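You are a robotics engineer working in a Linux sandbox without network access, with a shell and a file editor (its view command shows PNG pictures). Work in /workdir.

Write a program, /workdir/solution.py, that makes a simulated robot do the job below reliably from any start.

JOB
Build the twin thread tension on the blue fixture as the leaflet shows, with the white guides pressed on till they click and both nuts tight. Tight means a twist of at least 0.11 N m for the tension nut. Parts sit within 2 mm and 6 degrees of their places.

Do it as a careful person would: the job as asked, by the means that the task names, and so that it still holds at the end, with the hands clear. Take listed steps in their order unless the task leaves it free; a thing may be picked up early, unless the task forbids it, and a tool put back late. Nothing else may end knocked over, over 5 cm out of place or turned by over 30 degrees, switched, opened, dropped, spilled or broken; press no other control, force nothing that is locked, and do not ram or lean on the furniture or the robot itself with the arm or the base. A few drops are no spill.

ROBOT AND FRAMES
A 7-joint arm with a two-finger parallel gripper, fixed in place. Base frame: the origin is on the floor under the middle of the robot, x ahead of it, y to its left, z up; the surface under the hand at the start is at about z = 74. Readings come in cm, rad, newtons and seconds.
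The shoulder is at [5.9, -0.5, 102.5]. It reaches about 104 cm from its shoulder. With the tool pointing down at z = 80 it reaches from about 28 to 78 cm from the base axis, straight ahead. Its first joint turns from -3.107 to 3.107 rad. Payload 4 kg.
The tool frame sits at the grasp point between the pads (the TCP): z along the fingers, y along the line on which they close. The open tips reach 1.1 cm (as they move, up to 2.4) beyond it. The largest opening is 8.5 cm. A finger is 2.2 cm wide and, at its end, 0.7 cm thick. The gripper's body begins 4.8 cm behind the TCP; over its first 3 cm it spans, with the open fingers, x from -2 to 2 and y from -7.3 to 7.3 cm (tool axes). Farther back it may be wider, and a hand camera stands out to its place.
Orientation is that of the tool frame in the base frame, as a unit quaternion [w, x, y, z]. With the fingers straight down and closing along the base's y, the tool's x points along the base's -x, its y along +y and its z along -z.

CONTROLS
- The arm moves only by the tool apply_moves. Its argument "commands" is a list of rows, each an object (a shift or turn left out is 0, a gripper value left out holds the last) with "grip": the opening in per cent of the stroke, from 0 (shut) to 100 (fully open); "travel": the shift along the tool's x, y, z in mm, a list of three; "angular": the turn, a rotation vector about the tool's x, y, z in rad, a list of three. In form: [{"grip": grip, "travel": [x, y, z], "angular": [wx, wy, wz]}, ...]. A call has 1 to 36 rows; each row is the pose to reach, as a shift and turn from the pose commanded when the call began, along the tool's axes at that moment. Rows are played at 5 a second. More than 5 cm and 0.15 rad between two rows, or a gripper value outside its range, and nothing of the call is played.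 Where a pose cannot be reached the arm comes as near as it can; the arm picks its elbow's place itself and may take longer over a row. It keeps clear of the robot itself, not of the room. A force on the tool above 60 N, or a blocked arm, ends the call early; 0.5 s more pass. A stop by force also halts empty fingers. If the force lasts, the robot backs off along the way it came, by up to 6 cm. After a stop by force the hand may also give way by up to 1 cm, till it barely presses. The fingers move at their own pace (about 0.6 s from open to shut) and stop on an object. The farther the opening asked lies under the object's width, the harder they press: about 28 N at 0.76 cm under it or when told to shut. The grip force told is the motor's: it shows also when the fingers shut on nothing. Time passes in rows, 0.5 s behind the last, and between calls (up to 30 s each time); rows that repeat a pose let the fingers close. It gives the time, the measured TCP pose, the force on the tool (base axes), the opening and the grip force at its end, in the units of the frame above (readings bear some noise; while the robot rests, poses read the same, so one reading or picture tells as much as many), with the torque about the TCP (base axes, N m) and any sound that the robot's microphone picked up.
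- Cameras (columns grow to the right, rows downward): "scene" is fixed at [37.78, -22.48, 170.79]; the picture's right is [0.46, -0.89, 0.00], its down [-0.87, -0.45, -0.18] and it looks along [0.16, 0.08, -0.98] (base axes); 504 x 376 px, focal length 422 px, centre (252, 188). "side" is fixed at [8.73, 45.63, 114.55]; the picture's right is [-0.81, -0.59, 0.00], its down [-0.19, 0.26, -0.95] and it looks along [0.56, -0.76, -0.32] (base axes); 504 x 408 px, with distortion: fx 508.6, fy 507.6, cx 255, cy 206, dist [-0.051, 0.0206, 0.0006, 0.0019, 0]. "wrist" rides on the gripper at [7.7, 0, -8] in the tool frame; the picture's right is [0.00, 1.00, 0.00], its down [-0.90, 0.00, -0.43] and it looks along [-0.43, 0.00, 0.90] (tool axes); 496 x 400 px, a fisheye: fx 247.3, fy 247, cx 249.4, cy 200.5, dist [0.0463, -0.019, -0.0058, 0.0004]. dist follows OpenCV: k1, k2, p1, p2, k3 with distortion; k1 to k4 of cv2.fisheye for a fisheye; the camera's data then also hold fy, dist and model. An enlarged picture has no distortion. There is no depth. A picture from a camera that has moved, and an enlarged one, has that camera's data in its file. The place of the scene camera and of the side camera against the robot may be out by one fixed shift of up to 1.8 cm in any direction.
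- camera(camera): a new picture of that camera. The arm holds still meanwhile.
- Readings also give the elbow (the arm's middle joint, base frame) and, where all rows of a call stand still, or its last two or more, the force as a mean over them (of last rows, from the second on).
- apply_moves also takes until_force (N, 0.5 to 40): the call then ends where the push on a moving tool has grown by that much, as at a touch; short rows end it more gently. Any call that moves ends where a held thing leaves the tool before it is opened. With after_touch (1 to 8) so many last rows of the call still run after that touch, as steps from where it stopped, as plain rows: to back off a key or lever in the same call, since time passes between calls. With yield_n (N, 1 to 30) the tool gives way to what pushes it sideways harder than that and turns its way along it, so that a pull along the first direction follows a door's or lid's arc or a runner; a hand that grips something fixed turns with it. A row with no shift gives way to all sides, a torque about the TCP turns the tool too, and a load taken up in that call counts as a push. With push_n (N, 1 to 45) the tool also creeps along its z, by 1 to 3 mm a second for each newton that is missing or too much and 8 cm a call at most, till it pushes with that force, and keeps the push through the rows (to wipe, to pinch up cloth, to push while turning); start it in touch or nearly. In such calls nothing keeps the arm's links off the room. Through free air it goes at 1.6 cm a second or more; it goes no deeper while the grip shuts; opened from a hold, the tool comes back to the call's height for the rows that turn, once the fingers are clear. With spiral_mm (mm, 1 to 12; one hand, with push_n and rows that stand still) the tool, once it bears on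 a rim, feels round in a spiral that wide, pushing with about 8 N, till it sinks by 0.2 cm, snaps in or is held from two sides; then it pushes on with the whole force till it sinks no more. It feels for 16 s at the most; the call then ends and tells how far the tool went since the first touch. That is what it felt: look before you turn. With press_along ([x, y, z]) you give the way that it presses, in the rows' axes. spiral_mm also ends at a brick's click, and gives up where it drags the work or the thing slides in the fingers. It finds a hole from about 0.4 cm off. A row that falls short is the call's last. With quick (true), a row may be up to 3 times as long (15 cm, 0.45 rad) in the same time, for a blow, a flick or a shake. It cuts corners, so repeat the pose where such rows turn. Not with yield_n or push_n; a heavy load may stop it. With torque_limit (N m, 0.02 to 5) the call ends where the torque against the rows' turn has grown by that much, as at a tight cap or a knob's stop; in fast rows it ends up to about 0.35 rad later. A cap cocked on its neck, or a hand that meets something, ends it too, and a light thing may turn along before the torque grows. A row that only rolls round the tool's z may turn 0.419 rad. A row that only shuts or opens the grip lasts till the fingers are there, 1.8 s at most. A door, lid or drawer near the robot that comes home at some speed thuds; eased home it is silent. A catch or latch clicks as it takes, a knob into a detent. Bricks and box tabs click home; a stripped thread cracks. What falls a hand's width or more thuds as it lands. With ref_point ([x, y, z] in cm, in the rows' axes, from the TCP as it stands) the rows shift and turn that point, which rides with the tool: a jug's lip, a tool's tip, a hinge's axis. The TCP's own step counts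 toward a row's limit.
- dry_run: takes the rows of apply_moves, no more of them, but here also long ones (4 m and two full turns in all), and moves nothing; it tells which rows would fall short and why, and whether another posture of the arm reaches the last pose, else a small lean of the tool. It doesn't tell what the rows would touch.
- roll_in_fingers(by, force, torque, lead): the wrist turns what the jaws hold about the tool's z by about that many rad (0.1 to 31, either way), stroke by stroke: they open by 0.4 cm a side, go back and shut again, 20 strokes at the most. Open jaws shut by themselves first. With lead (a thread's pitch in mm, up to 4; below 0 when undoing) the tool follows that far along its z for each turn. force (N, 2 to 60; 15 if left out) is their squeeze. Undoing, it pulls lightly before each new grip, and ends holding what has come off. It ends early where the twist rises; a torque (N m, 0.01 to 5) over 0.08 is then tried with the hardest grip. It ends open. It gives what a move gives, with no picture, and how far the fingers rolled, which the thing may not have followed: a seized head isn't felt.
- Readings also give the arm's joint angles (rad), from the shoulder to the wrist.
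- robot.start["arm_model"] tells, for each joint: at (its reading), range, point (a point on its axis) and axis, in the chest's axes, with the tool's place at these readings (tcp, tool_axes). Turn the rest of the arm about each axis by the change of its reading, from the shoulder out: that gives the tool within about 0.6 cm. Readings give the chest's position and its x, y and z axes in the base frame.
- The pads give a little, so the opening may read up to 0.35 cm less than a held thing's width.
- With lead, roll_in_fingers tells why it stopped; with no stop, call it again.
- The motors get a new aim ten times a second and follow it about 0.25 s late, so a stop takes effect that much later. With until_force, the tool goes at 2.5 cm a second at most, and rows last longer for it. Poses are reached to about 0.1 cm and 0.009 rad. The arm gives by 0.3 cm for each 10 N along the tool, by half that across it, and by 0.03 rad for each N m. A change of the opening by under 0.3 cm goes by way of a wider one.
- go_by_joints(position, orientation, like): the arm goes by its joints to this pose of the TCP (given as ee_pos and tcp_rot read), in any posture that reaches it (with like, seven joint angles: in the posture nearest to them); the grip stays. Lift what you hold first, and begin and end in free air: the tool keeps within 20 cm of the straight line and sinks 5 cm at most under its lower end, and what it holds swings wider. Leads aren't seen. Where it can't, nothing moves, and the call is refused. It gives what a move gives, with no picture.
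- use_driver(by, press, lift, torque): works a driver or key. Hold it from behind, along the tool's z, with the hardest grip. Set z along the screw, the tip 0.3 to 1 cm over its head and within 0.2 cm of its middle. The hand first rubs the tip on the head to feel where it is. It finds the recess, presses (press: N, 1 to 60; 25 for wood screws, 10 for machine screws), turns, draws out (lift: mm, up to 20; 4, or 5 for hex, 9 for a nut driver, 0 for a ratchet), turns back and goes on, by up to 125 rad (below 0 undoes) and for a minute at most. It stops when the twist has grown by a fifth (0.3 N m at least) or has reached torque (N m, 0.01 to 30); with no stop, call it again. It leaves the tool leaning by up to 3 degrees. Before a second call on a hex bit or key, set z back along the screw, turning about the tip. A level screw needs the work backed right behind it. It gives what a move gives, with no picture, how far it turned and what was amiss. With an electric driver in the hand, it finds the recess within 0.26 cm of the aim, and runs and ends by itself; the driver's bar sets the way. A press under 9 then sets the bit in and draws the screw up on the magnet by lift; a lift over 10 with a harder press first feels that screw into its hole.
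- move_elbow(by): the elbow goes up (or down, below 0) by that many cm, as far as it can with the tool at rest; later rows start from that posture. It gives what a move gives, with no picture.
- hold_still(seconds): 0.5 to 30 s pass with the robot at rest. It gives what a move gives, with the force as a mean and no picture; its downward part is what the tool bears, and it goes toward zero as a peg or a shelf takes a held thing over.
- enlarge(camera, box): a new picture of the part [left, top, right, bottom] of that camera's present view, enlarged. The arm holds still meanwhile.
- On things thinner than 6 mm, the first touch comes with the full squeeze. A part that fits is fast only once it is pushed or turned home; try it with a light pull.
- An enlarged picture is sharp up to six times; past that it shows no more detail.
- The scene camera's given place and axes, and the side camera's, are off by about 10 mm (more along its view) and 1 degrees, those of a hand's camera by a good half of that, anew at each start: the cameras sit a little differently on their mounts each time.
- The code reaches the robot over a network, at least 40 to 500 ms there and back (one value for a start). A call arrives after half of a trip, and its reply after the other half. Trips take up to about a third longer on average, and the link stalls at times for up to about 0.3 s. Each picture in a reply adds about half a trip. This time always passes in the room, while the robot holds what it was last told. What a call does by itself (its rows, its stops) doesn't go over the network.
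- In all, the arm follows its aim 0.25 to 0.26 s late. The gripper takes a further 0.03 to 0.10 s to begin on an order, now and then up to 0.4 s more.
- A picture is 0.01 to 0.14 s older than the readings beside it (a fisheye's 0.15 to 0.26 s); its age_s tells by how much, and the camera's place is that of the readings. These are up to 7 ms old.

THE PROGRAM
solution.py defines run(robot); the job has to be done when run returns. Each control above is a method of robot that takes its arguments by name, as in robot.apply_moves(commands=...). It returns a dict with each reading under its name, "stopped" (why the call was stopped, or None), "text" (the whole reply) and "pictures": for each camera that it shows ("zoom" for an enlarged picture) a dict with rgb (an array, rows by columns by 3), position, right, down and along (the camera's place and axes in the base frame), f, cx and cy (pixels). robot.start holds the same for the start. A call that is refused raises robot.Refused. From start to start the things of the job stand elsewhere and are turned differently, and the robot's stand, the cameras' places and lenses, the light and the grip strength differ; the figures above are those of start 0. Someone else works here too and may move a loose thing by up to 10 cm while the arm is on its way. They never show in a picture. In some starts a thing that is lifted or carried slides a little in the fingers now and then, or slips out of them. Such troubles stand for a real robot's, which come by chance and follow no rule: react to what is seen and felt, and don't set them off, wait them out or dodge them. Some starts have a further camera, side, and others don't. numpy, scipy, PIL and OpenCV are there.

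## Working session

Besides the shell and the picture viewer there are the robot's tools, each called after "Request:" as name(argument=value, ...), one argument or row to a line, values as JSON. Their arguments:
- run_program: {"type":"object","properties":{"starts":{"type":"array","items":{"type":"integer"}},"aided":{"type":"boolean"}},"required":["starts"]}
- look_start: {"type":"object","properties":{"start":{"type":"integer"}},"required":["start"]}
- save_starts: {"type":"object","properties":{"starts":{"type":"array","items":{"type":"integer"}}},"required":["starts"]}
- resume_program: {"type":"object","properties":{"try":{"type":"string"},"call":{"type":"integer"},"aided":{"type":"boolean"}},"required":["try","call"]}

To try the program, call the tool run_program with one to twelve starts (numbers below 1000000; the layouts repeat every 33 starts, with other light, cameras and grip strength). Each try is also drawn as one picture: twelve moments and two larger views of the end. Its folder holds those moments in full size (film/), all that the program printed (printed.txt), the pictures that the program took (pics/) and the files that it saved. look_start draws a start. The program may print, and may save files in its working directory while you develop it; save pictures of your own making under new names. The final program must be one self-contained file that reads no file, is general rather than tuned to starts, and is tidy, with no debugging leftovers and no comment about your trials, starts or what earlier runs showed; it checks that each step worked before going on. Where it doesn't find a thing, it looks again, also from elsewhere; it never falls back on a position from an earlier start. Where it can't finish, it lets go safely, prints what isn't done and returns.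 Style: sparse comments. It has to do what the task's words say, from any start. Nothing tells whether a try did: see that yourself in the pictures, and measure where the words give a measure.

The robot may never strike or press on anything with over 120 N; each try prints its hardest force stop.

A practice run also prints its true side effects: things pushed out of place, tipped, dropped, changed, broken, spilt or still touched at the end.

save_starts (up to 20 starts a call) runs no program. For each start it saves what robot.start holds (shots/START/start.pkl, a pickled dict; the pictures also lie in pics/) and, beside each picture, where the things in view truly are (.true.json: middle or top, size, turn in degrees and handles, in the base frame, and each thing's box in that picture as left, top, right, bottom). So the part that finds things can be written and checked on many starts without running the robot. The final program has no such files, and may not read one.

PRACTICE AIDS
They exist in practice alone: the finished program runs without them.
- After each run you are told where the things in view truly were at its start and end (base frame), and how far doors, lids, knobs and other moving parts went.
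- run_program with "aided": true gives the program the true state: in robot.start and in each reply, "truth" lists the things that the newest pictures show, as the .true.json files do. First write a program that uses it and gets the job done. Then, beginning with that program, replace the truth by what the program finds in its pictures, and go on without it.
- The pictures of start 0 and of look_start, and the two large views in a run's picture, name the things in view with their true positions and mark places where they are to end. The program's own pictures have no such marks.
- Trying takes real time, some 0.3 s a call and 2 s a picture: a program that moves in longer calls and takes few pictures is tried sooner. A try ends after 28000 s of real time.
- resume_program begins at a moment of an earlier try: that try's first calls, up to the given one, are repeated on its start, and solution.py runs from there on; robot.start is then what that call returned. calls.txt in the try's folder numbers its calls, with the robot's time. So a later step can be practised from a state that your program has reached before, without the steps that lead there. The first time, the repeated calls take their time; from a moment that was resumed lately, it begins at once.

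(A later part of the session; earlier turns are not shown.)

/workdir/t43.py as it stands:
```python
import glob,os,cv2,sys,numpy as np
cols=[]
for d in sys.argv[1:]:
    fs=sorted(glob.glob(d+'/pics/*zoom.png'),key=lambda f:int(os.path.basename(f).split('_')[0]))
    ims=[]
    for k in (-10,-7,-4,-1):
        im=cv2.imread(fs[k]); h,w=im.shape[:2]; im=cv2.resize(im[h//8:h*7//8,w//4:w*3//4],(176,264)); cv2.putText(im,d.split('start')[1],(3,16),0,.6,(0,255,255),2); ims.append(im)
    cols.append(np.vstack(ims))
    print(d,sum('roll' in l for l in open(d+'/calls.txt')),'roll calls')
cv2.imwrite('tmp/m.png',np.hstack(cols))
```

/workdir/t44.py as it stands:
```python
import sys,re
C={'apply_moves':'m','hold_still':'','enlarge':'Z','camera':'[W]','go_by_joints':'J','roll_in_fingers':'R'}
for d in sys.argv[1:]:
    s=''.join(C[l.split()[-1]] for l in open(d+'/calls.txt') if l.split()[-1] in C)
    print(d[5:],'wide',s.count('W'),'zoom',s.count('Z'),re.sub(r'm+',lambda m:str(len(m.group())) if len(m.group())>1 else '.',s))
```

View /workdir/tmp/m.png

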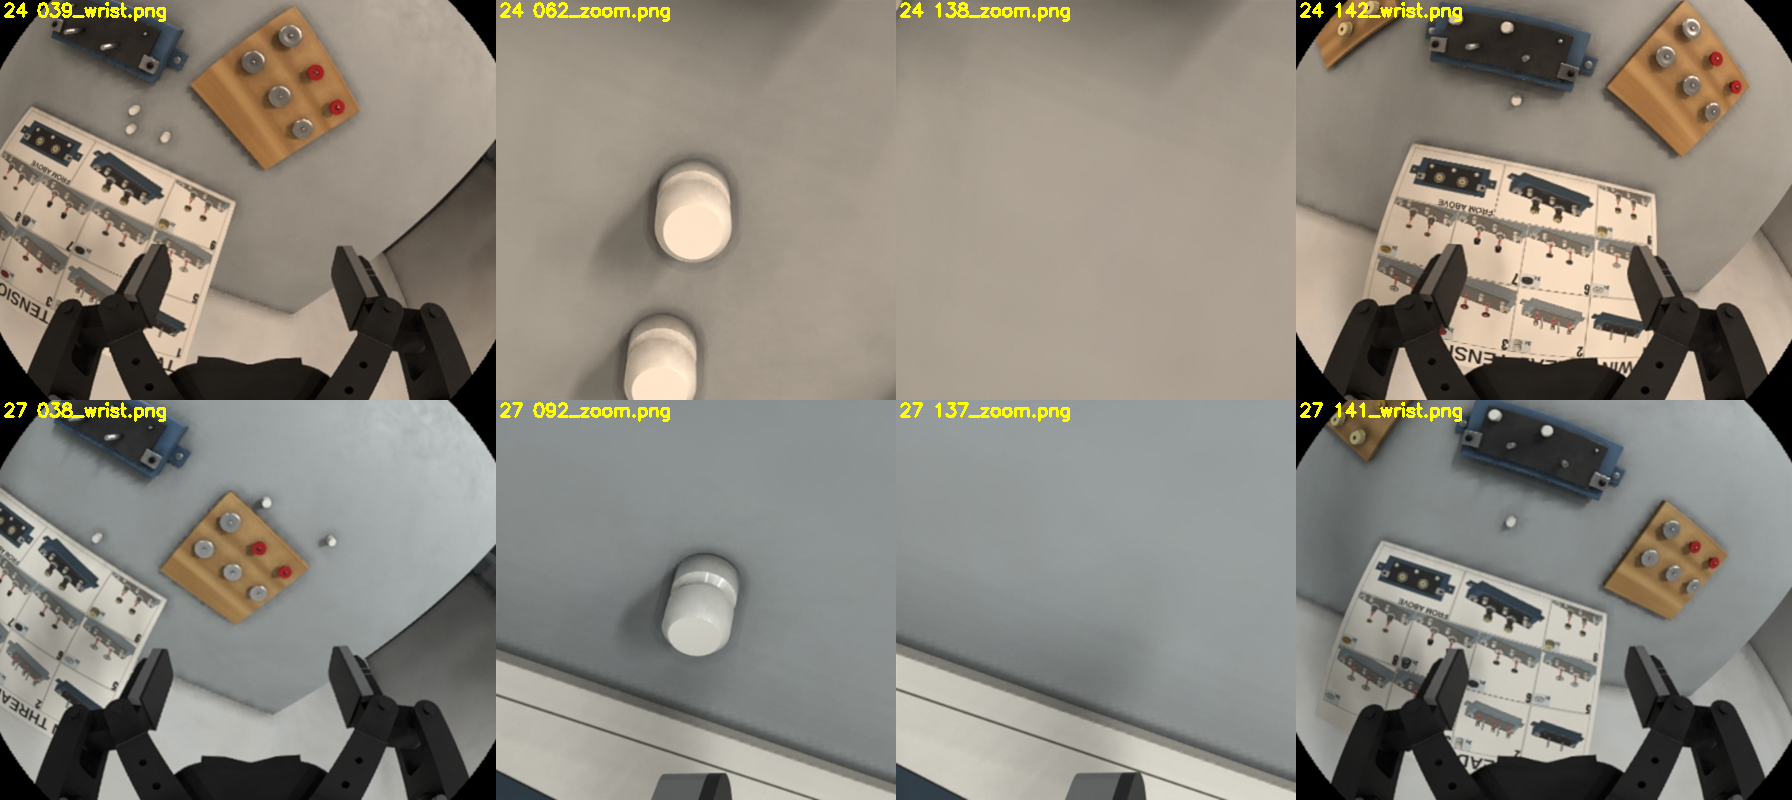

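Request:
run_program(
  starts=[990,991,992,993,994,995,996,997,998,999,1000,1001],
)

```text
start 990: the program ran to its end; ended at 1166 s after 470 calls; force stops 0; side effects: none; picture: runs/023_start990/film.png
truly, at the start (base frame, cm): felt washer middle [59.5, 6.7, 76.6], turned -104.0 degrees; felt washer middle [60.8, 12.1, 76.6], turned -104.0 degrees; tension disc middle [63.6, -0.1, 76.6], turned -104.0 degrees; tension disc middle [64.9, 5.4, 76.6], turned -104.0 degrees; tension disc middle [66.2, 10.8, 76.6], turned -104.0 degrees; tension disc middle [58.2, 1.2, 76.6], turned -104.0 degrees; spring cup middle [52.9, -38.9, 76.6], turned -109.0 degrees; spring cup middle [54.8, -33.6, 76.6], turned -109.0 degrees; tension spring middle [56.4, -46.1, 77.1], turned -109.0 degrees; tension spring middle [58.2, -40.8, 77.1], turned -109.0 degrees; stop washer middle [60.1, -35.5, 76.5], turned -109.0 degrees; stop washer middle [51.1, -44.2, 76.5], turned -109.0 degrees; thread guide middle [49.0, 6.6, 74.9], turned -50.0 degrees; thread guide middle [49.6, 0.3, 74.9], turned -4.0 degrees; thread guide middle [67.3, -16.5, 74.9], turned -156.0 degrees; tension nut middle [63.5, -42.6, 77.1], turned -109.0 degrees
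truly, at the end (base frame, cm): felt washer middle [57.2, -18.1, 77.6], turned -132.0 degrees; felt washer middle [57.2, -11.9, 77.6], turned -133.0 degrees; tension disc middle [57.2, -18.1, 77.9], turned -123.0 degrees; tension disc middle [57.2, -18.1, 78.2], turned -133.0 degrees; tension disc middle [57.2, -11.9, 78.2], turned -131.0 degrees; tension disc middle [57.2, -11.9, 77.9], turned -119.0 degrees; spring cup middle [57.2, -11.9, 78.6], turned -84.0 degrees; spring cup middle [57.2, -18.1, 78.6], turned -96.0 degrees; tension spring middle [57.2, -11.9, 79.5], turned -79.0 degrees; tension spring middle [57.2, -18.1, 79.5], turned -96.0 degrees; stop washer middle [57.2, -18.1, 80.4], turned -96.0 degrees; stop washer middle [57.2, -11.9, 80.4], turned -79.0 degrees; thread guide middle [54.4, -15.0, 78.3], turned -76.0 degrees; thread guide middle [54.4, -8.8, 78.3], turned -8.0 degrees; thread guide middle [54.4, -21.2, 78.3], turned -165.0 degrees; tension nut middle [57.2, -11.9, 81.2], turned -101.0 degrees
The twin thread tension is built: the guides have clicked and both nuts are tight.

start 991: the program ran to its end; ended at 1088 s after 468 calls; force stops 0; side effects: none; picture: runs/023_start991/film.png
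truly, at the start (base frame, cm): felt washer middle [54.2, 11.8, 76.6], turned -107.0 degrees; felt washer middle [55.9, 17.2, 76.6], turned -107.0 degrees; tension disc middle [57.9, 4.8, 76.6], turned -107.0 degrees; tension disc middle [59.6, 10.2, 76.6], turned -107.0 degrees; tension disc middle [61.2, 15.5, 76.6], turned -107.0 degrees; tension disc middle [52.6, 6.5, 76.6], turned -107.0 degrees; spring cup middle [58.7, -35.5, 76.6], turned -110.0 degrees; spring cup middle [60.6, -30.3, 76.6], turned -110.0 degrees; tension spring middle [62.0, -42.7, 77.1], turned -110.0 degrees; tension spring middle [63.9, -37.5, 77.1], turned -110.0 degrees; stop washer middle [65.9, -32.2, 76.5], turned -110.0 degrees; stop washer middle [56.7, -40.8, 76.5], turned -110.0 degrees; thread guide middle [66.0, -10.5, 74.9], turned 126.0 degrees; thread guide middle [67.0, -15.9, 74.9], turned -104.0 degrees; thread guide middle [59.8, 23.9, 74.9], turned 123.0 degrees; tension nut middle [69.2, -39.4, 77.1], turned -110.0 degrees
truly, at the end (base frame, cm): felt washer middle [57.2, -13.1, 77.6], turned -136.0 degrees; felt washer middle [57.2, -6.9, 77.6], turned -128.0 degrees; tension disc middle [57.2, -13.1, 77.9], turned -133.0 degrees; tension disc middle [57.2, -13.1, 78.2], turned -133.0 degrees; tension disc middle [57.2, -6.9, 78.2], turned -128.0 degrees; tension disc middle [57.2, -6.9, 77.9], turned -129.0 degrees; spring cup middle [57.2, -6.9, 78.6], turned -93.0 degrees; spring cup middle [57.2, -13.1, 78.6], turned -101.0 degrees; tension spring middle [57.2, -6.9, 79.5], turned -92.0 degrees; tension spring middle [57.2, -13.1, 79.5], turned -102.0 degrees; stop washer middle [57.2, -13.1, 80.4], turned -97.0 degrees; stop washer middle [57.2, -6.9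, 80.4], turned -79.0 degrees; thread guide middle [54.4, -16.2, 78.3], turned 118.0 degrees; thread guide middle [54.4, -10.0, 78.3], turned -110.0 degrees; thread guide middle [54.4, -3.8, 78.3], turned 94.0 degrees; tension nut middle [57.2, -6.9, 81.2], turned -100.0 degrees
The twin thread tension is built: the guides have clicked and both nuts are tight.

start 992: the program ran to its end; ended at 1118 s after 455 calls; force stops 0; side effects: none; picture: runs/023_start992/film.png
truly, at the start (base frame, cm): felt washer middle [56.7, 14.0, 76.6], turned -96.0 degrees; felt washer middle [57.3, 19.6, 76.6], turned -96.0 degrees; tension disc middle [61.6, 7.8, 76.6], turned -96.0 degrees; tension disc middle [62.2, 13.4, 76.6], turned -96.0 degrees; tension disc middle [62.8, 19.0, 76.6], turned -96.0 degrees; tension disc middle [56.1, 8.5, 76.6], turned -96.0 degrees; spring cup middle [56.3, -32.4, 76.6], turned -119.0 degrees; spring cup middle [59.0, -27.5, 76.6], turned -119.0 degrees; tension spring middle [58.5, -40.0, 77.1], turned -119.0 degrees; tension spring middle [61.2, -35.1, 77.1], turned -119.0 degrees; stop washer middle [63.9, -30.2, 76.5], turned -119.0 degrees; stop washer middle [53.6, -37.3, 76.5], turned -119.0 degrees; thread guide middle [84.1, 16.2, 74.9], turned 73.0 degrees; thread guide middle [62.7, 26.5, 74.9], turned -5.0 degrees; thread guide middle [79.8, 5.0, 74.9], turned -126.0 degrees; tension nut middle [66.1, -37.8, 77.1], turned -119.0 degrees
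truly, at the end (base frame, cm): felt washer middle [62.2, -13.1, 77.6], turned -121.0 degrees; tension disc middle [62.2, -13.1, 77.9], turned -118.0 degrees; tension disc middle [62.2, -13.1, 78.2], turned -125.0 degrees; tension disc middle [62.2, -6.9, 78.2], turned -124.0 degrees; tension disc middle [62.2, -6.9, 77.9], turned -113.0 degrees; spring cup middle [62.2, -6.9, 78.6], turned -88.0 degrees; spring cup middle [62.2, -13.1, 78.6], turned -103.0 degrees; tension spring middle [62.2, -6.9, 79.5], turned -90.0 degrees; tension spring middle [62.2, -13.1, 79.5], turned -99.0 degrees; stop washer middle [62.2, -13.1, 80.4], turned -102.0 degrees; stop washer middle [62.2, -6.8, 80.4], turned -89.0 degrees; thread guide middle [59.4, -3.8, 78.3], turned 83.0 degrees; thread guide middle [59.4, -16.2, 78.3], turned -48.0 degrees; thread guide middle [59.4, -10.0, 78.3], turned -142.0 degrees; tension nut middle [62.2, -6.9, 81.2], turned -108.0 degrees; tension nut middle [62.2, -13.1, 81.2], turned -118.0 degrees
The twin thread tension is built: the guides have clicked and both nuts are tight.

start 993: the program ran to its end; ended at 1288 s after 467 calls; force stops 0; side effects: none; picture: runs/023_start993/film.png
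truly, at the start (base frame, cm): felt washer middle [60.9, 2.7, 76.6], turned -89.0 degrees; felt washer middle [60.9, 8.3, 76.6], turned -89.0 degrees; tension disc middle [66.6, -2.9, 76.6], turned -89.0 degrees; tension disc middle [66.5, 2.7, 76.6], turned -89.0 degrees; tension disc middle [66.5, 8.3, 76.6], turned -89.0 degrees; tension disc middle [61.0, -2.9, 76.6], turned -89.0 degrees; spring cup middle [45.8, -45.1, 76.6], turned -93.0 degrees; spring cup middle [46.2, -39.5, 76.6], turned -93.0 degrees; tension spring middle [51.1, -51.1, 77.1], turned -93.0 degrees; tension spring middle [51.4, -45.5, 77.1], turned -93.0 degrees; stop washer middle [51.8, -39.9, 76.5], turned -93.0 degrees; stop washer middle [45.5, -50.7, 76.5], turned -93.0 degrees; thread guide middle [50.7, 12.7, 74.9], turned 160.0 degrees; thread guide middle [65.4, -19.5, 74.9], turned -165.0 degrees; thread guide middle [49.4, 5.1, 74.9], turned -171.0 degrees; tension nut middle [57.0, -45.8, 77.1], turned -93.0 degrees
truly, at the end (base frame, cm): felt washer middle [57.2, -23.1, 77.6], turned -126.0 degrees; felt washer middle [57.2, -16.9, 77.6], turned -115.0 degrees; tension disc middle [57.2, -16.9, 77.9], turned -102.0 degrees; tension disc middle [57.2, -23.1, 78.2], turned -111.0 degrees; tension disc middle [57.2, -16.9, 78.2], turned -117.0 degrees; tension disc middle [57.2, -23.1, 77.9], turned -109.0 degrees; spring cup middle [57.2, -16.9, 78.6], turned -66.0 degrees; spring cup middle [57.2, -23.1, 78.6], turned -73.0 degrees; tension spring middle [57.2, -16.9, 79.5], turned -66.0 degrees; tension spring middle [57.2, -23.1, 79.5], turned -73.0 degrees; stop washer middle [57.3, -23.1, 80.4], turned -76.0 degrees; stop washer middle [57.2, -17.0, 80.4],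 turned -64.0 degrees; thread guide middle [54.4, -13.8, 78.3], turned 128.0 degrees; thread guide middle [54.4, -26.2, 78.3], turned -168.0 degrees; thread guide middle [54.4, -20.0, 78.3], turned 161.0 degrees; tension nut middle [57.2, -16.9, 81.2], turned -85.0 degrees
The twin thread tension is built: the guides have clicked and both nuts are tight.

start 994: the program ran to its end; ended at 1120 s after 420 calls; force stops 0; side effects: none; picture: runs/023_start994/film.png
truly, at the start (base frame, cm): felt washer middle [59.8, 22.5, 76.6], turned -88.0 degrees; felt washer middle [59.6, 28.1, 76.6], turned -88.0 degrees; tension disc middle [65.5, 17.1, 76.6], turned -88.0 degrees; tension disc middle [65.4, 22.7, 76.6], turned -88.0 degrees; tension disc middle [65.2, 28.3, 76.6], turned -88.0 degrees; tension disc middle [59.9, 16.9, 76.6], turned -88.0 degrees; spring cup middle [55.9, -32.9, 76.6], turned -63.0 degrees; spring cup middle [53.3, -27.9, 76.6], turned -63.0 degrees; tension spring middle [63.4, -35.4, 77.1], turned -63.0 degrees; tension spring middle [60.8, -30.4, 77.1], turned -63.0 degrees; stop washer middle [58.3, -25.4, 76.5], turned -63.0 degrees; stop washer middle [58.4, -37.9, 76.5], turned -63.0 degrees; thread guide middle [49.3, 18.4, 74.9], turned 127.0 degrees; thread guide middle [52.7, 5.5, 74.9], turned 92.0 degrees; thread guide middle [74.7, 22.5, 74.9], turned -173.0 degrees; tension nut middle [65.8, -27.9, 77.1], turned -63.0 degrees
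truly, at the end (base frame, cm): felt washer middle [57.2, -8.1, 77.6], turned -120.0 degrees; felt washer middle [57.2, -1.9, 77.6], turned -119.0 degrees; tension disc middle [57.2, -1.9, 77.9], turned -102.0 degrees; tension disc middle [57.2, -8.1, 78.2], turned -117.0 degrees; tension disc middle [57.2, -1.9, 78.2], turned -117.0 degrees; tension disc middle [57.2, -8.1, 77.9], turned -112.0 degrees; spring cup middle [57.2, -1.9, 78.6], turned -25.0 degrees; spring cup middle [57.2, -8.1, 78.6], turned -37.0 degrees; tension spring middle [57.2, -1.9, 79.5], turned -26.0 degrees; tension spring middle [57.2, -8.1, 79.5], turned -48.0 degrees; stop washer middle [57.2, -8.2, 80.4], turned -46.0 degrees; stop washer middle [57.2, -1.9, 80.4], turned -26.0 degrees; thread guide middle [54.4, -11.2, 78.3], turned 91.0 degrees; thread guide middle [54.4, -5.0, 78.3], turned 132.0 degrees; thread guide middle [54.4, 1.2, 78.3], turned 162.0 degrees; tension nut middle [57.2, -1.9, 81.2], turned -55.0 degrees
The twin thread tension is built: the guides have clicked and both nuts are tight.

start 995: the program ran to its end; ended at 1175 s after 429 calls; force stops 0; side effects: none; picture: runs/023_start995/film.png
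truly, at the start (base frame, cm): felt washer middle [58.7, 14.0, 76.6], turned -90.0 degrees; felt washer middle [58.7, 19.6, 76.6], turned -90.0 degrees; tension disc middle [64.3, 8.4, 76.6], turned -90.0 degrees; tension disc middle [64.3, 14.0, 76.6], turned -90.0 degrees; tension disc middle [64.3, 19.6, 76.6], turned -90.0 degrees; tension disc middle [58.7, 8.4, 76.6], turned -90.0 degrees; spring cup middle [56.4, -39.1, 76.6], turned -75.0 degrees; spring cup middle [55.0, -33.7, 76.6], turned -75.0 degrees; tension spring middle [63.3, -43.1, 77.1], turned -75.0 degrees; tension spring middle [61.8, -37.7, 77.1], turned -75.0 degrees; stop washer middle [60.4, -32.3, 76.5], turned -75.0 degrees; stop washer middle [57.9, -44.5, 76.5], turned -75.0 degrees; thread guide middle [60.3, 2.6, 74.9], turned -51.0 degrees; thread guide middle [56.7, 26.1, 74.9], turned 25.0 degrees; thread guide middle [69.6, 0.8, 74.9], turned -5.0 degrees; tension nut middle [67.2, -36.2, 77.1], turned -75.0 degrees
truly, at the end (base frame, cm): felt washer middle [57.2, -13.1, 77.6], turned -121.0 degrees; felt washer middle [57.2, -6.9, 77.6], turned -120.0 degrees; tension disc middle [57.2, -6.9, 77.9], turned -94.0 degrees; tension disc middle [57.2, -13.1, 78.2], turned -117.0 degrees; tension disc middle [57.2, -6.9, 78.2], turned -121.0 degrees; tension disc middle [57.2, -13.1, 77.9], turned -122.0 degrees; spring cup middle [57.2, -6.9, 78.6], turned -13.0 degrees; spring cup middle [57.2, -13.1, 78.6], turned -61.0 degrees; tension spring middle [57.2, -6.9, 79.5], turned -53.0 degrees; tension spring middle [57.2, -13.1, 79.5], turned -61.0 degrees; stop washer middle [57.1, -13.1, 80.4], turned -60.0 degrees; stop washer middle [57.2, -6.8, 80.4], turned -42.0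 degrees; thread guide middle [54.4, -10.0, 78.3], turned -93.0 degrees; thread guide middle [54.4, -3.8, 78.3], turned -5.0 degrees; thread guide middle [54.4, -16.2, 78.3], turned -23.0 degrees; tension nut middle [57.2, -6.9, 81.2], turned -67.0 degrees
The twin thread tension is built: the guides have clicked and both nuts are tight.

start 996: the program ran to its end; ended at 1059 s after 439 calls; force stops 0; side effects: none; picture: runs/023_start996/film.png
truly, at the start (base frame, cm): felt washer middle [55.6, 14.2, 76.6], turned -87.0 degrees; felt washer middle [55.3, 19.8, 76.6], turned -87.0 degrees; tension disc middle [61.4, 8.9, 76.6], turned -87.0 degrees; tension disc middle [61.2, 14.5, 76.6], turned -87.0 degrees; tension disc middle [60.9, 20.0, 76.6], turned -87.0 degrees; tension disc middle [55.8, 8.6, 76.6], turned -87.0 degrees; spring cup middle [57.3, -40.8, 76.6], turned -73.0 degrees; spring cup middle [55.6, -35.5, 76.6], turned -73.0 degrees; tension spring middle [64.3, -44.5, 77.1], turned -73.0 degrees; tension spring middle [62.7, -39.2, 77.1], turned -73.0 degrees; stop washer middle [61.0, -33.8, 76.5], turned -73.0 degrees; stop washer middle [59.0, -46.2, 76.5], turned -73.0 degrees; thread guide middle [54.9, -20.6, 74.9], turned 130.0 degrees; thread guide middle [66.6, -17.9, 74.9], turned -92.0 degrees; thread guide middle [74.2, -4.4, 74.9], turned -136.0 degrees; tension nut middle [68.0, -37.5, 77.1], turned -73.0 degrees
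truly, at the end (base frame, cm): felt washer middle [62.2, -18.1, 77.6], turned -138.0 degrees; felt washer middle [62.2, -11.9, 77.6], turned -123.0 degrees; tension disc middle [62.2, -18.1, 77.9], turned -113.0 degrees; tension disc middle [62.2, -18.1, 78.2], turned -120.0 degrees; tension disc middle [62.2, -11.9, 78.2], turned -120.0 degrees; tension disc middle [62.2, -11.9, 77.9], turned -109.0 degrees; spring cup middle [62.2, -11.9, 78.6], turned -50.0 degrees; spring cup middle [62.2, -18.1, 78.6], turned -59.0 degrees; tension spring middle [62.2, -11.9, 79.5], turned -50.0 degrees; tension spring middle [62.2, -18.1, 79.5], turned -58.0 degrees; stop washer middle [62.2, -18.1, 80.4], turned -63.0 degrees; thread guide middle [59.4, -21.2, 78.3], turned 131.0 degrees; thread guide middle [59.4, -8.8, 78.3], turned -76.0 degrees; thread guide middle [59.4, -15.0, 78.3], turned -148.0 degrees; tension nut middle [62.2, -11.9, 81.2], turned -68.0 degrees; tension nut middle [62.2, -18.1, 81.2], turned -74.0 degrees
The twin thread tension is built: the guides have clicked and both nuts are tight.

start 997: the program ran to its end; ended at 1184 s after 411 calls; force stops 0; side effects: none; picture: runs/023_start997/film.png
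truly, at the start (base frame, cm): felt washer middle [53.1, 5.0, 76.6], turned -112.0 degrees; felt washer middle [55.2, 10.2, 76.6], turned -112.0 degrees; tension disc middle [56.1, -2.3, 76.6], turned -112.0 degrees; tension disc middle [58.2, 2.9, 76.6], turned -112.0 degrees; tension disc middle [60.4, 8.1, 76.6], turned -112.0 degrees; tension disc middle [51.0, -0.2, 76.6], turned -112.0 degrees; spring cup middle [49.7, -45.1, 76.6], turned -79.0 degrees; spring cup middle [48.7, -39.6, 76.6], turned -79.0 degrees; tension spring middle [56.3, -49.5, 77.1], turned -79.0 degrees; tension spring middle [55.2, -44.0, 77.1], turned -79.0 degrees; stop washer middle [54.2, -38.5, 76.5], turned -79.0 degrees; stop washer middle [50.8, -50.6, 76.5], turned -79.0 degrees; thread guide middle [57.0, 17.2, 74.9], turned 127.0 degrees; thread guide middle [60.5, -8.4, 74.9], turned 22.0 degrees; thread guide middle [74.6, -17.6, 74.9], turned -140.0 degrees; tension nut middle [60.7, -43.0, 77.1], turned -79.0 degrees
truly, at the end (base frame, cm): felt washer middle [57.2, -23.1, 77.6], turned -145.0 degrees; felt washer middle [57.2, -16.9, 77.6], turned -138.0 degrees; tension disc middle [57.2, -23.1, 77.9], turned -137.0 degrees; tension disc middle [57.2, -23.1, 78.2], turned -145.0 degrees; tension disc middle [57.2, -16.9, 78.2], turned -139.0 degrees; tension disc middle [57.2, -16.9, 77.9], turned -132.0 degrees; spring cup middle [57.2, -16.9, 78.6], turned -67.0 degrees; spring cup middle [57.2, -23.1, 78.6], turned -65.0 degrees; tension spring middle [57.2, -16.9, 79.5], turned -59.0 degrees; tension spring middle [57.2, -23.1, 79.5], turned -67.0 degrees; stop washer middle [57.1, -23.1, 80.4], turned -71.0 degrees; thread guide middle [54.4, -20.0,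 78.3], turned 86.0 degrees; thread guide middle [54.4, -13.8, 78.3], turned -37.0 degrees; thread guide middle [54.4, -26.2, 78.3], turned -155.0 degrees; tension nut middle [57.2, -16.9, 81.2], turned -79.0 degrees; tension nut middle [57.2, -23.1, 81.2], turned -86.0 degrees
The twin thread tension is built: the guides have clicked and both nuts are tight.

start 998: the program ran to its end; ended at 1266 s after 427 calls; force stops 0; side effects: none; picture: runs/023_start998/film.png
truly, at the start (base frame, cm): felt washer middle [55.0, 30.0, 76.6], turned -96.0 degrees; felt washer middle [55.5, 35.6, 76.6], turned -96.0 degrees; tension disc middle [60.0, 23.9, 76.6], turned -96.0 degrees; tension disc middle [60.5, 29.5, 76.6], turned -96.0 degrees; tension disc middle [61.1, 35.0, 76.6], turned -96.0 degrees; tension disc middle [54.4, 24.5, 76.6], turned -96.0 degrees; spring cup middle [56.2, -29.7, 76.6], turned -88.0 degrees; spring cup middle [56.0, -24.1, 76.6], turned -88.0 degrees; tension spring middle [62.0, -35.0, 77.1], turned -88.0 degrees; tension spring middle [61.8, -29.4, 77.1], turned -88.0 degrees; stop washer middle [61.6, -23.9, 76.5], turned -88.0 degrees; stop washer middle [56.4, -35.3, 76.5], turned -88.0 degrees; thread guide middle [49.2, -9.6, 74.9], turned -96.0 degrees; thread guide middle [67.5, -6.3, 74.9], turned 8.0 degrees; thread guide middle [72.6, 12.2, 74.9], turned -119.0 degrees; tension nut middle [67.4, -29.2, 77.1], turned -88.0 degrees
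truly, at the end (base frame, cm): felt washer middle [57.2, -3.1, 77.6], turned -126.0 degrees; felt washer middle [57.2, 3.1, 77.6], turned -125.0 degrees; tension disc middle [57.2, -3.1, 77.9], turned -124.0 degrees; tension disc middle [57.2, -3.1, 78.2], turned -125.0 degrees; tension disc middle [57.2, 3.1, 78.2], turned -120.0 degrees; tension disc middle [57.2, 3.1, 77.9], turned -119.0 degrees; spring cup middle [57.2, 3.1, 78.6], turned -46.0 degrees; spring cup middle [57.2, -3.2, 78.6], turned -62.0 degrees; tension spring middle [57.2, 3.1, 79.5], turned -53.0 degrees; tension spring middle [57.2, -3.2, 79.5], turned -62.0 degrees; thread guide middle [54.4, -6.2, 78.3], turned -91.0 degrees; thread guide middle [54.4, 0.0, 78.3], turned 12.0 degrees; thread guide middle [54.4, 6.2, 78.3], turned -124.0 degrees; tension nut middle [57.2, 3.1, 81.2], turned -75.0 degrees; tension nut middle [57.2, -3.1, 81.2], turned -81.0 degrees; leaflet middle [87.3, 5.5, 87.3], turned -89.0 degrees
The twin thread tension is built: the guides have clicked and both nuts are tight.

start 999: the program ran to its end; ended at 1130 s after 442 calls; force stops 0; side effects: none; picture: runs/023_start999/film.png
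truly, at the start (base frame, cm): felt washer middle [58.9, 19.4, 76.6], turned -88.0 degrees; felt washer middle [58.7, 25.0, 76.6], turned -88.0 degrees; tension disc middle [64.7, 14.0, 76.6], turned -88.0 degrees; tension disc middle [64.5, 19.6, 76.6], turned -88.0 degrees; tension disc middle [64.3, 25.2, 76.6], turned -88.0 degrees; tension disc middle [59.1, 13.8, 76.6], turned -88.0 degrees; spring cup middle [49.1, -26.0, 76.6], turned -118.0 degrees; spring cup middle [51.7, -21.0, 76.6], turned -118.0 degrees; tension spring middle [51.4, -33.6, 77.1], turned -118.0 degrees; tension spring middle [54.0, -28.6, 77.1], turned -118.0 degrees; stop washer middle [56.6, -23.7, 76.5], turned -118.0 degrees; stop washer middle [46.5, -30.9, 76.5], turned -118.0 degrees; thread guide middle [76.2, 27.9, 74.9], turned -110.0 degrees; thread guide middle [64.9, -2.6, 74.9], turned -36.0 degrees; thread guide middle [53.0, 12.0, 74.9], turned 120.0 degrees; tension nut middle [59.0, -31.2, 77.1], turned -118.0 degrees
truly, at the end (base frame, cm): felt washer middle [57.2, -8.1, 77.6], turned -115.0 degrees; felt washer middle [57.2, -1.9, 77.6], turned -116.0 degrees; tension disc middle [57.2, -1.9, 77.9], turned -101.0 degrees; tension disc middle [57.2, -8.1, 78.2], turned -113.0 degrees; tension disc middle [57.2, -1.9, 78.2], turned -113.0 degrees; tension disc middle [57.2, -8.1, 77.9], turned -99.0 degrees; spring cup middle [57.2, -1.9, 78.6], turned -96.0 degrees; spring cup middle [57.2, -8.1, 78.6], turned -104.0 degrees; tension spring middle [57.2, -1.9, 79.5], turned -83.0 degrees; tension spring middle [57.2, -8.1, 79.5], turned -104.0 degrees; thread guide middle [54.4, 1.2, 78.3], turned -130.0 degrees; thread guide middle [54.4, -11.2, 78.3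], turned -50.0 degrees; thread guide middle [54.4, -5.0, 78.3], turned 99.0 degrees; tension nut middle [57.2, -1.9, 81.2], turned -105.0 degrees; tension nut middle [57.2, -8.1, 81.2], turned -116.0 degrees; leaflet middle [85.9, -6.0, 87.3], turned -93.0 degrees
The twin thread tension is built: the guides have clicked and both nuts are tight.

start 1000: the program ran to its end; ended at 1047 s after 423 calls; force stops 0; side effects: none; picture: runs/023_start1000/film.png
truly, at the start (base frame, cm): felt washer middle [49.8, 16.0, 76.6], turned -77.0 degrees; felt washer middle [48.5, 21.5, 76.6], turned -77.0 degrees; tension disc middle [56.5, 11.8, 76.6], turned -77.0 degrees; tension disc middle [55.2, 17.3, 76.6], turned -77.0 degrees; tension disc middle [54.0, 22.7, 76.6], turned -77.0 degrees; tension disc middle [51.0, 10.6, 76.6], turned -77.0 degrees; spring cup middle [53.6, -31.1, 76.6], turned -112.0 degrees; spring cup middle [55.7, -26.0, 76.6], turned -112.0 degrees; tension spring middle [56.6, -38.4, 77.1], turned -112.0 degrees; tension spring middle [58.7, -33.3, 77.1], turned -112.0 degrees; stop washer middle [60.9, -28.1, 76.5], turned -112.0 degrees; stop washer middle [51.4, -36.3, 76.5], turned -112.0 degrees; thread guide middle [50.6, 1.3, 74.9], turned -85.0 degrees; thread guide middle [63.6, 1.1, 74.9], turned -30.0 degrees; thread guide middle [75.1, 9.7, 74.9], turned 8.0 degrees; tension nut middle [63.9, -35.4, 77.1], turned -112.0 degrees
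truly, at the end (base frame, cm): felt washer middle [57.2, -13.1, 77.6], turned -109.0 degrees; felt washer middle [57.2, -6.9, 77.6], turned -110.0 degrees; tension disc middle [57.2, -6.9, 77.9], turned -105.0 degrees; tension disc middle [57.2, -13.1, 78.2], turned -107.0 degrees; tension disc middle [57.2, -6.9, 78.2], turned -105.0 degrees; tension disc middle [57.2, -13.1, 77.9], turned -112.0 degrees; spring cup middle [57.2, -6.9, 78.6], turned -89.0 degrees; spring cup middle [57.2, -13.1, 78.6], turned -107.0 degrees; tension spring middle [57.2, -6.9, 79.5], turned -83.0 degrees; tension spring middle [57.2, -13.1, 79.5], turned -85.0 degrees; stop washer middle [57.2, -13.1, 80.4], turned -104.0 degrees; stop washer middle [57.2, -6.9, 80.4], turned -82.0 degrees; thread guide middle [54.4, -16.2, 78.3], turned -106.0 degrees; thread guide middle [54.4, -10.0, 78.3], turned -44.0 degrees; thread guide middle [54.4, -3.8, 78.3], turned -5.0 degrees; tension nut middle [57.2, -6.9, 81.2], turned -88.0 degrees
The twin thread tension is built: the guides have clicked and both nuts are tight.

start 1001: the program ran to its end; ended at 1168 s after 461 calls; force stops 0; side effects: none; picture: runs/023_start1001/film.png
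truly, at the start (base frame, cm): felt washer middle [49.3, 13.5, 76.6], turned -83.0 degrees; felt washer middle [48.6, 19.0, 76.6], turned -83.0 degrees; tension disc middle [55.6, 8.6, 76.6], turned -83.0 degrees; tension disc middle [54.8, 14.2, 76.6], turned -83.0 degrees; tension disc middle [54.1, 19.7, 76.6], turned -83.0 degrees; tension disc middle [50.0, 7.9, 76.6], turned -83.0 degrees; spring cup middle [54.3, -39.4, 76.6], turned -116.0 degrees; spring cup middle [56.8, -34.3, 76.6], turned -116.0 degrees; tension spring middle [56.8, -46.9, 77.1], turned -116.0 degrees; tension spring middle [59.3, -41.8, 77.1], turned -116.0 degrees; stop washer middle [61.8, -36.8, 76.5], turned -116.0 degrees; stop washer middle [51.8, -44.4, 76.5], turned -116.0 degrees; thread guide middle [51.1, -7.1, 74.9], turned 78.0 degrees; thread guide middle [61.4, 21.3, 76.3], turned 85.0 degrees; thread guide middle [66.4, -16.3, 74.9], turned 95.0 degrees; tension nut middle [64.3, -44.3, 77.1], turned -116.0 degrees
truly, at the end (base frame, cm): felt washer middle [57.2, -18.1, 77.6], turned -120.0 degrees; felt washer middle [57.2, -11.9, 77.6], turned -121.0 degrees; tension disc middle [57.2, -18.1, 77.9], turned -109.0 degrees; tension disc middle [57.2, -18.1, 78.2], turned -104.0 degrees; tension disc middle [57.2, -11.9, 78.2], turned -118.0 degrees; tension disc middle [57.2, -11.9, 77.9], turned -106.0 degrees; spring cup middle [57.2, -11.9, 78.6], turned -96.0 degrees; spring cup middle [57.2, -18.1, 78.6], turned -104.0 degrees; tension spring middle [57.2, -11.9, 79.5], turned -91.0 degrees; tension spring middle [57.2, -18.1, 79.5], turned -101.0 degrees; stop washer middle [57.2, -18.1, 80.4], turned -102.0 degrees; stop washer middle [57.2, -11.8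, 80.4], turned -104.0 degrees; thread guide middle [54.4, -8.8, 78.3], turned 85.0 degrees; thread guide middle [54.4, -15.0, 78.3], turned 47.0 degrees; thread guide middle [54.4, -21.2, 78.3], turned 87.0 degrees; tension nut middle [57.2, -11.9, 81.2], turned -102.0 degrees
The twin thread tension is built: the guides have clicked and both nuts are tight.
```

```bash
cd /workdir; python3 t44.py $(ls -d runs/023_start99* runs/023_start100*) | sed 's/J\[W\].Z.Z.Z.Z.Z.Z.Z.Z.Z.//'; sed -i 's/(176,264)/(150,225)/' t43.py; python3 t43.py $(ls -d runs/023_start99*) $(ls -d runs/023_start100*) | awk '{printf $2" "}'
```

```text
023_start1000 wide 3 zoom 69 [W]ZZZZZ.[W]Z.Z.Z6Z7Z.Z.Z6Z7Z.Z.Z7Z8Z.Z7Z7Z.Z6Z8Z.Z7Z7Z.Z7Z7Z.Z6Z7Z.Z7Z8Z.Z5Z7Z.Z6Z7Z.Z7Z9Z.Z7Z8Z.Z6Z9Z.Z5Z7Z.Z7Z4RRRR.J2Z.Z7Z4RRRR.J2Z.
023_start1001 wide 3 zoom 71 [W]ZZZZZZZ.[W]Z.Z.Z7Z12Z.Z.Z6Z8Z.Z.Z7Z8Z.Z7Z9Z.Z8Z8Z.Z7Z12Z.Z7Z8Z.Z7Z8Z.Z6Z7Z.Z7Z7Z.Z6Z10Z.Z7Z8Z.Z7Z9Z.Z7Z8Z.Z6Z7Z.Z6Z7RRRR.J2Z.Z6Z14RRRR.J2Z.
023_start990 wide 4 zoom 73 [W]ZZZZ.[W]Z.Z.Z7Z9Z.Z.Z8Z.Z7Z8Z.Z.Z.[W]Z.Z.Z8Z8Z.Z6Z8Z.Z6Z8Z.Z7Z10Z.Z6Z10Z.Z6Z8Z.Z7Z8Z.Z6Z9Z.Z7Z7Z.Z7Z8Z.Z7Z9Z.Z7Z7Z.Z7Z10Z.Z7Z8RRRR.J2Z.Z6Z6RRRR.J2Z.
023_start991 wide 4 zoom 77 [W]ZZZZ.[W]Z.Z.Z8Z.Z7Z7Z.Z.Z.[W]ZZZZZ.Z.Z6Z7Z.Z.Z6Z10Z.Z6Z7Z.Z7Z8Z.Z5Z10Z.Z7Z8Z.Z7Z8Z.Z6Z8Z.Z6Z7Z.Z7Z8Z.Z7Z11Z.Z6Z8Z.Z5Z7Z.Z7Z8Z.Z7Z7RRRR.J2Z.Z5Z9RRRR.J2Z.
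023_start992 wide 3 zoom 68 [W]ZZZZ.[W]Z.Z.Z7Z7Z.Z.Z9Z7Z.Z.Z7Z10Z.Z7Z7Z.Z7Z8Z.Z6Z7Z.Z6Z10Z.Z8Z7Z.Z8Z10Z.Z7Z8Z.Z6Z11Z.Z7Z8Z.Z7Z7Z.Z8Z8Z.Z7Z7Z.Z7Z12RRRR.J2Z.Z6Z10RRRR.J2Z.
023_start993 wide 4 zoom 78 [W]ZZZZZ.[W]Z.Z.Z8Z.Z.[W]ZZZZ.Z.Z7Z7Z.Z.Z6Z8Z.Z.Z7Z12Z.Z6Z8Z.Z6Z7Z.Z5Z5Z9Z.Z6Z8Z.Z6Z7Z.Z6Z7Z.Z6Z8Z.Z7Z11Z.Z6Z7Z.Z7Z8Z.Z6Z8Z.Z6Z8Z.Z6Z4RRRR.J2Z.Z7Z4RRRR.J2Z.
023_start994 wide 3 zoom 69 [W]ZZZZZ.[W]Z.Z.Z6Z7Z.Z.Z6Z7Z.Z.Z8Z7Z.Z5Z7Z.Z5Z7Z.Z5Z9Z.Z7Z8Z.Z5Z8Z.Z5Z7Z.Z6Z7Z.Z5Z8Z.Z6Z8Z.Z6Z10Z.Z6Z10Z.Z6Z11Z.Z6Z4RRRR.J2Z.Z5Z4RRRR.J2Z.
023_start995 wide 3 zoom 68 [W]ZZZZ.[W]Z.Z.Z7Z7Z.Z.Z7Z11Z.Z.Z6Z11Z.Z7Z7Z.Z6Z8Z.Z5Z7Z.Z5Z9Z.Z6Z8Z.Z6Z8Z.Z8Z9Z.Z5Z6Z.Z6Z10Z.Z6Z8Z.Z6Z7Z.Z5Z8Z.Z5Z6RRRR.J2Z.Z6Z6RRRR.J2Z.
023_start996 wide 3 zoom 69 [W]ZZZ.[W]ZZZ.Z.Z7Z8Z.Z.Z7Z7Z.Z.Z9Z8Z.Z7Z7Z.Z6Z10Z.Z6Z7Z.Z6Z11Z.Z6Z8Z.Z7Z10Z.Z6Z8Z.Z6Z8Z.Z7Z9Z.Z6Z7Z.Z5Z8Z.Z7Z8Z.Z6Z5RRRR.J2Z.Z7Z6RRRR.J2Z.
023_start997 wide 3 zoom 68 [W]ZZZZ.[W]Z.Z.Z6Z7Z.Z.Z7Z7Z.Z.Z6Z7Z.Z7Z7Z.Z7Z7Z.Z5Z7Z.Z5Z6Z.Z5Z7Z.Z5Z8Z.Z5Z7Z.Z6Z7Z.Z6Z10Z.Z5Z8Z.Z5Z7Z.Z5Z10Z.Z5Z4RRRR.J2Z.Z5Z9RRRR.J2Z.
023_start998 wide 3 zoom 69 [W]ZZZ.[W]ZZZ.Z.Z7Z12Z.Z.Z7Z7Z.Z.Z8Z8Z.Z6Z8Z.Z7Z8Z.Z6Z7Z.Z6Z9Z.Z6Z8Z.Z7Z7Z.Z6Z7Z.Z5Z9Z.Z6Z8Z.Z5Z7Z.Z6Z8Z.Z6Z8Z.Z6Z4RRRR.J2Z.Z5Z4RRRR.J2Z.
023_start999 wide 3 zoom 70 [W]ZZZZZZ.[W]Z.Z.Z8Z7Z.Z.Z8Z11Z.Z.Z8Z10Z.Z7Z8Z.Z7Z7Z.Z6Z7Z.Z6Z7Z.Z6Z7Z.Z6Z8Z.Z9Z7Z.Z7Z9Z.Z6Z8Z.Z6Z9Z.Z6Z8Z.Z6Z7Z.Z6Z6RRRR.J2Z.Z7Z6RRRR.J2Z.
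8 8 8 8 8 8 8 8 8 8 8 8 
```

View /workdir/tmp/m.png

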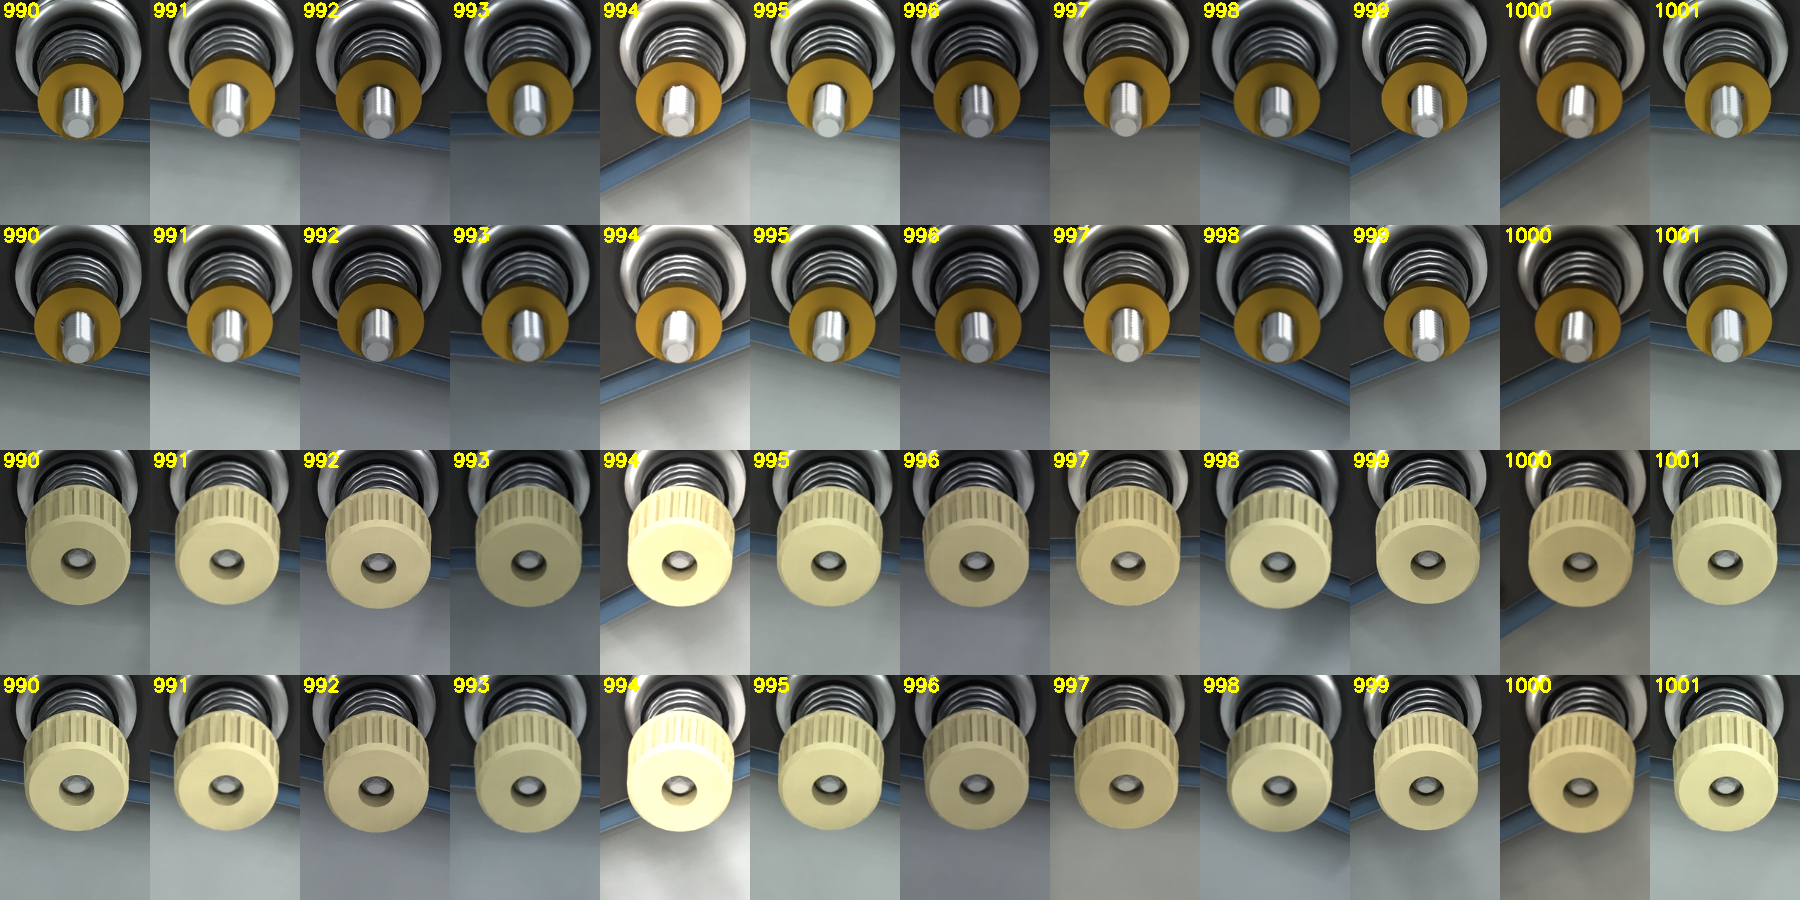

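```bash
cd /workdir && ls -la solution.py && md5sum solution.py && wc -l solution.py && python3 -c "import ast;ast.parse(open('solution.py').read());print('ok')" && grep -n "open(\|pickle\|truth\|imwrite\|np.load" solution.py; ls -dt */ | head -20; cat t44.py
```

```text
-rw-r--r-- 1 agent agent 59828 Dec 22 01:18 solution.py
66d20d5163c798b748a12c90ffe89121  solution.py
1266 solution.py
ok
runs/
tmp/
src/
shots/
pics/
start0/
import sys,re
C={'apply_moves':'m','hold_still':'','enlarge':'Z','camera':'[W]','go_by_joints':'J','roll_in_fingers':'R'}
for d in sys.argv[1:]:
    s=''.join(C[l.split()[-1]] for l in open(d+'/calls.txt') if l.split()[-1] in C)
    print(d[5:],'wide',s.count('W'),'zoom',s.count('Z'),re.sub(r'm+',lambda m:str(len(m.group())) if len(m.group())>1 else '.',s))
```

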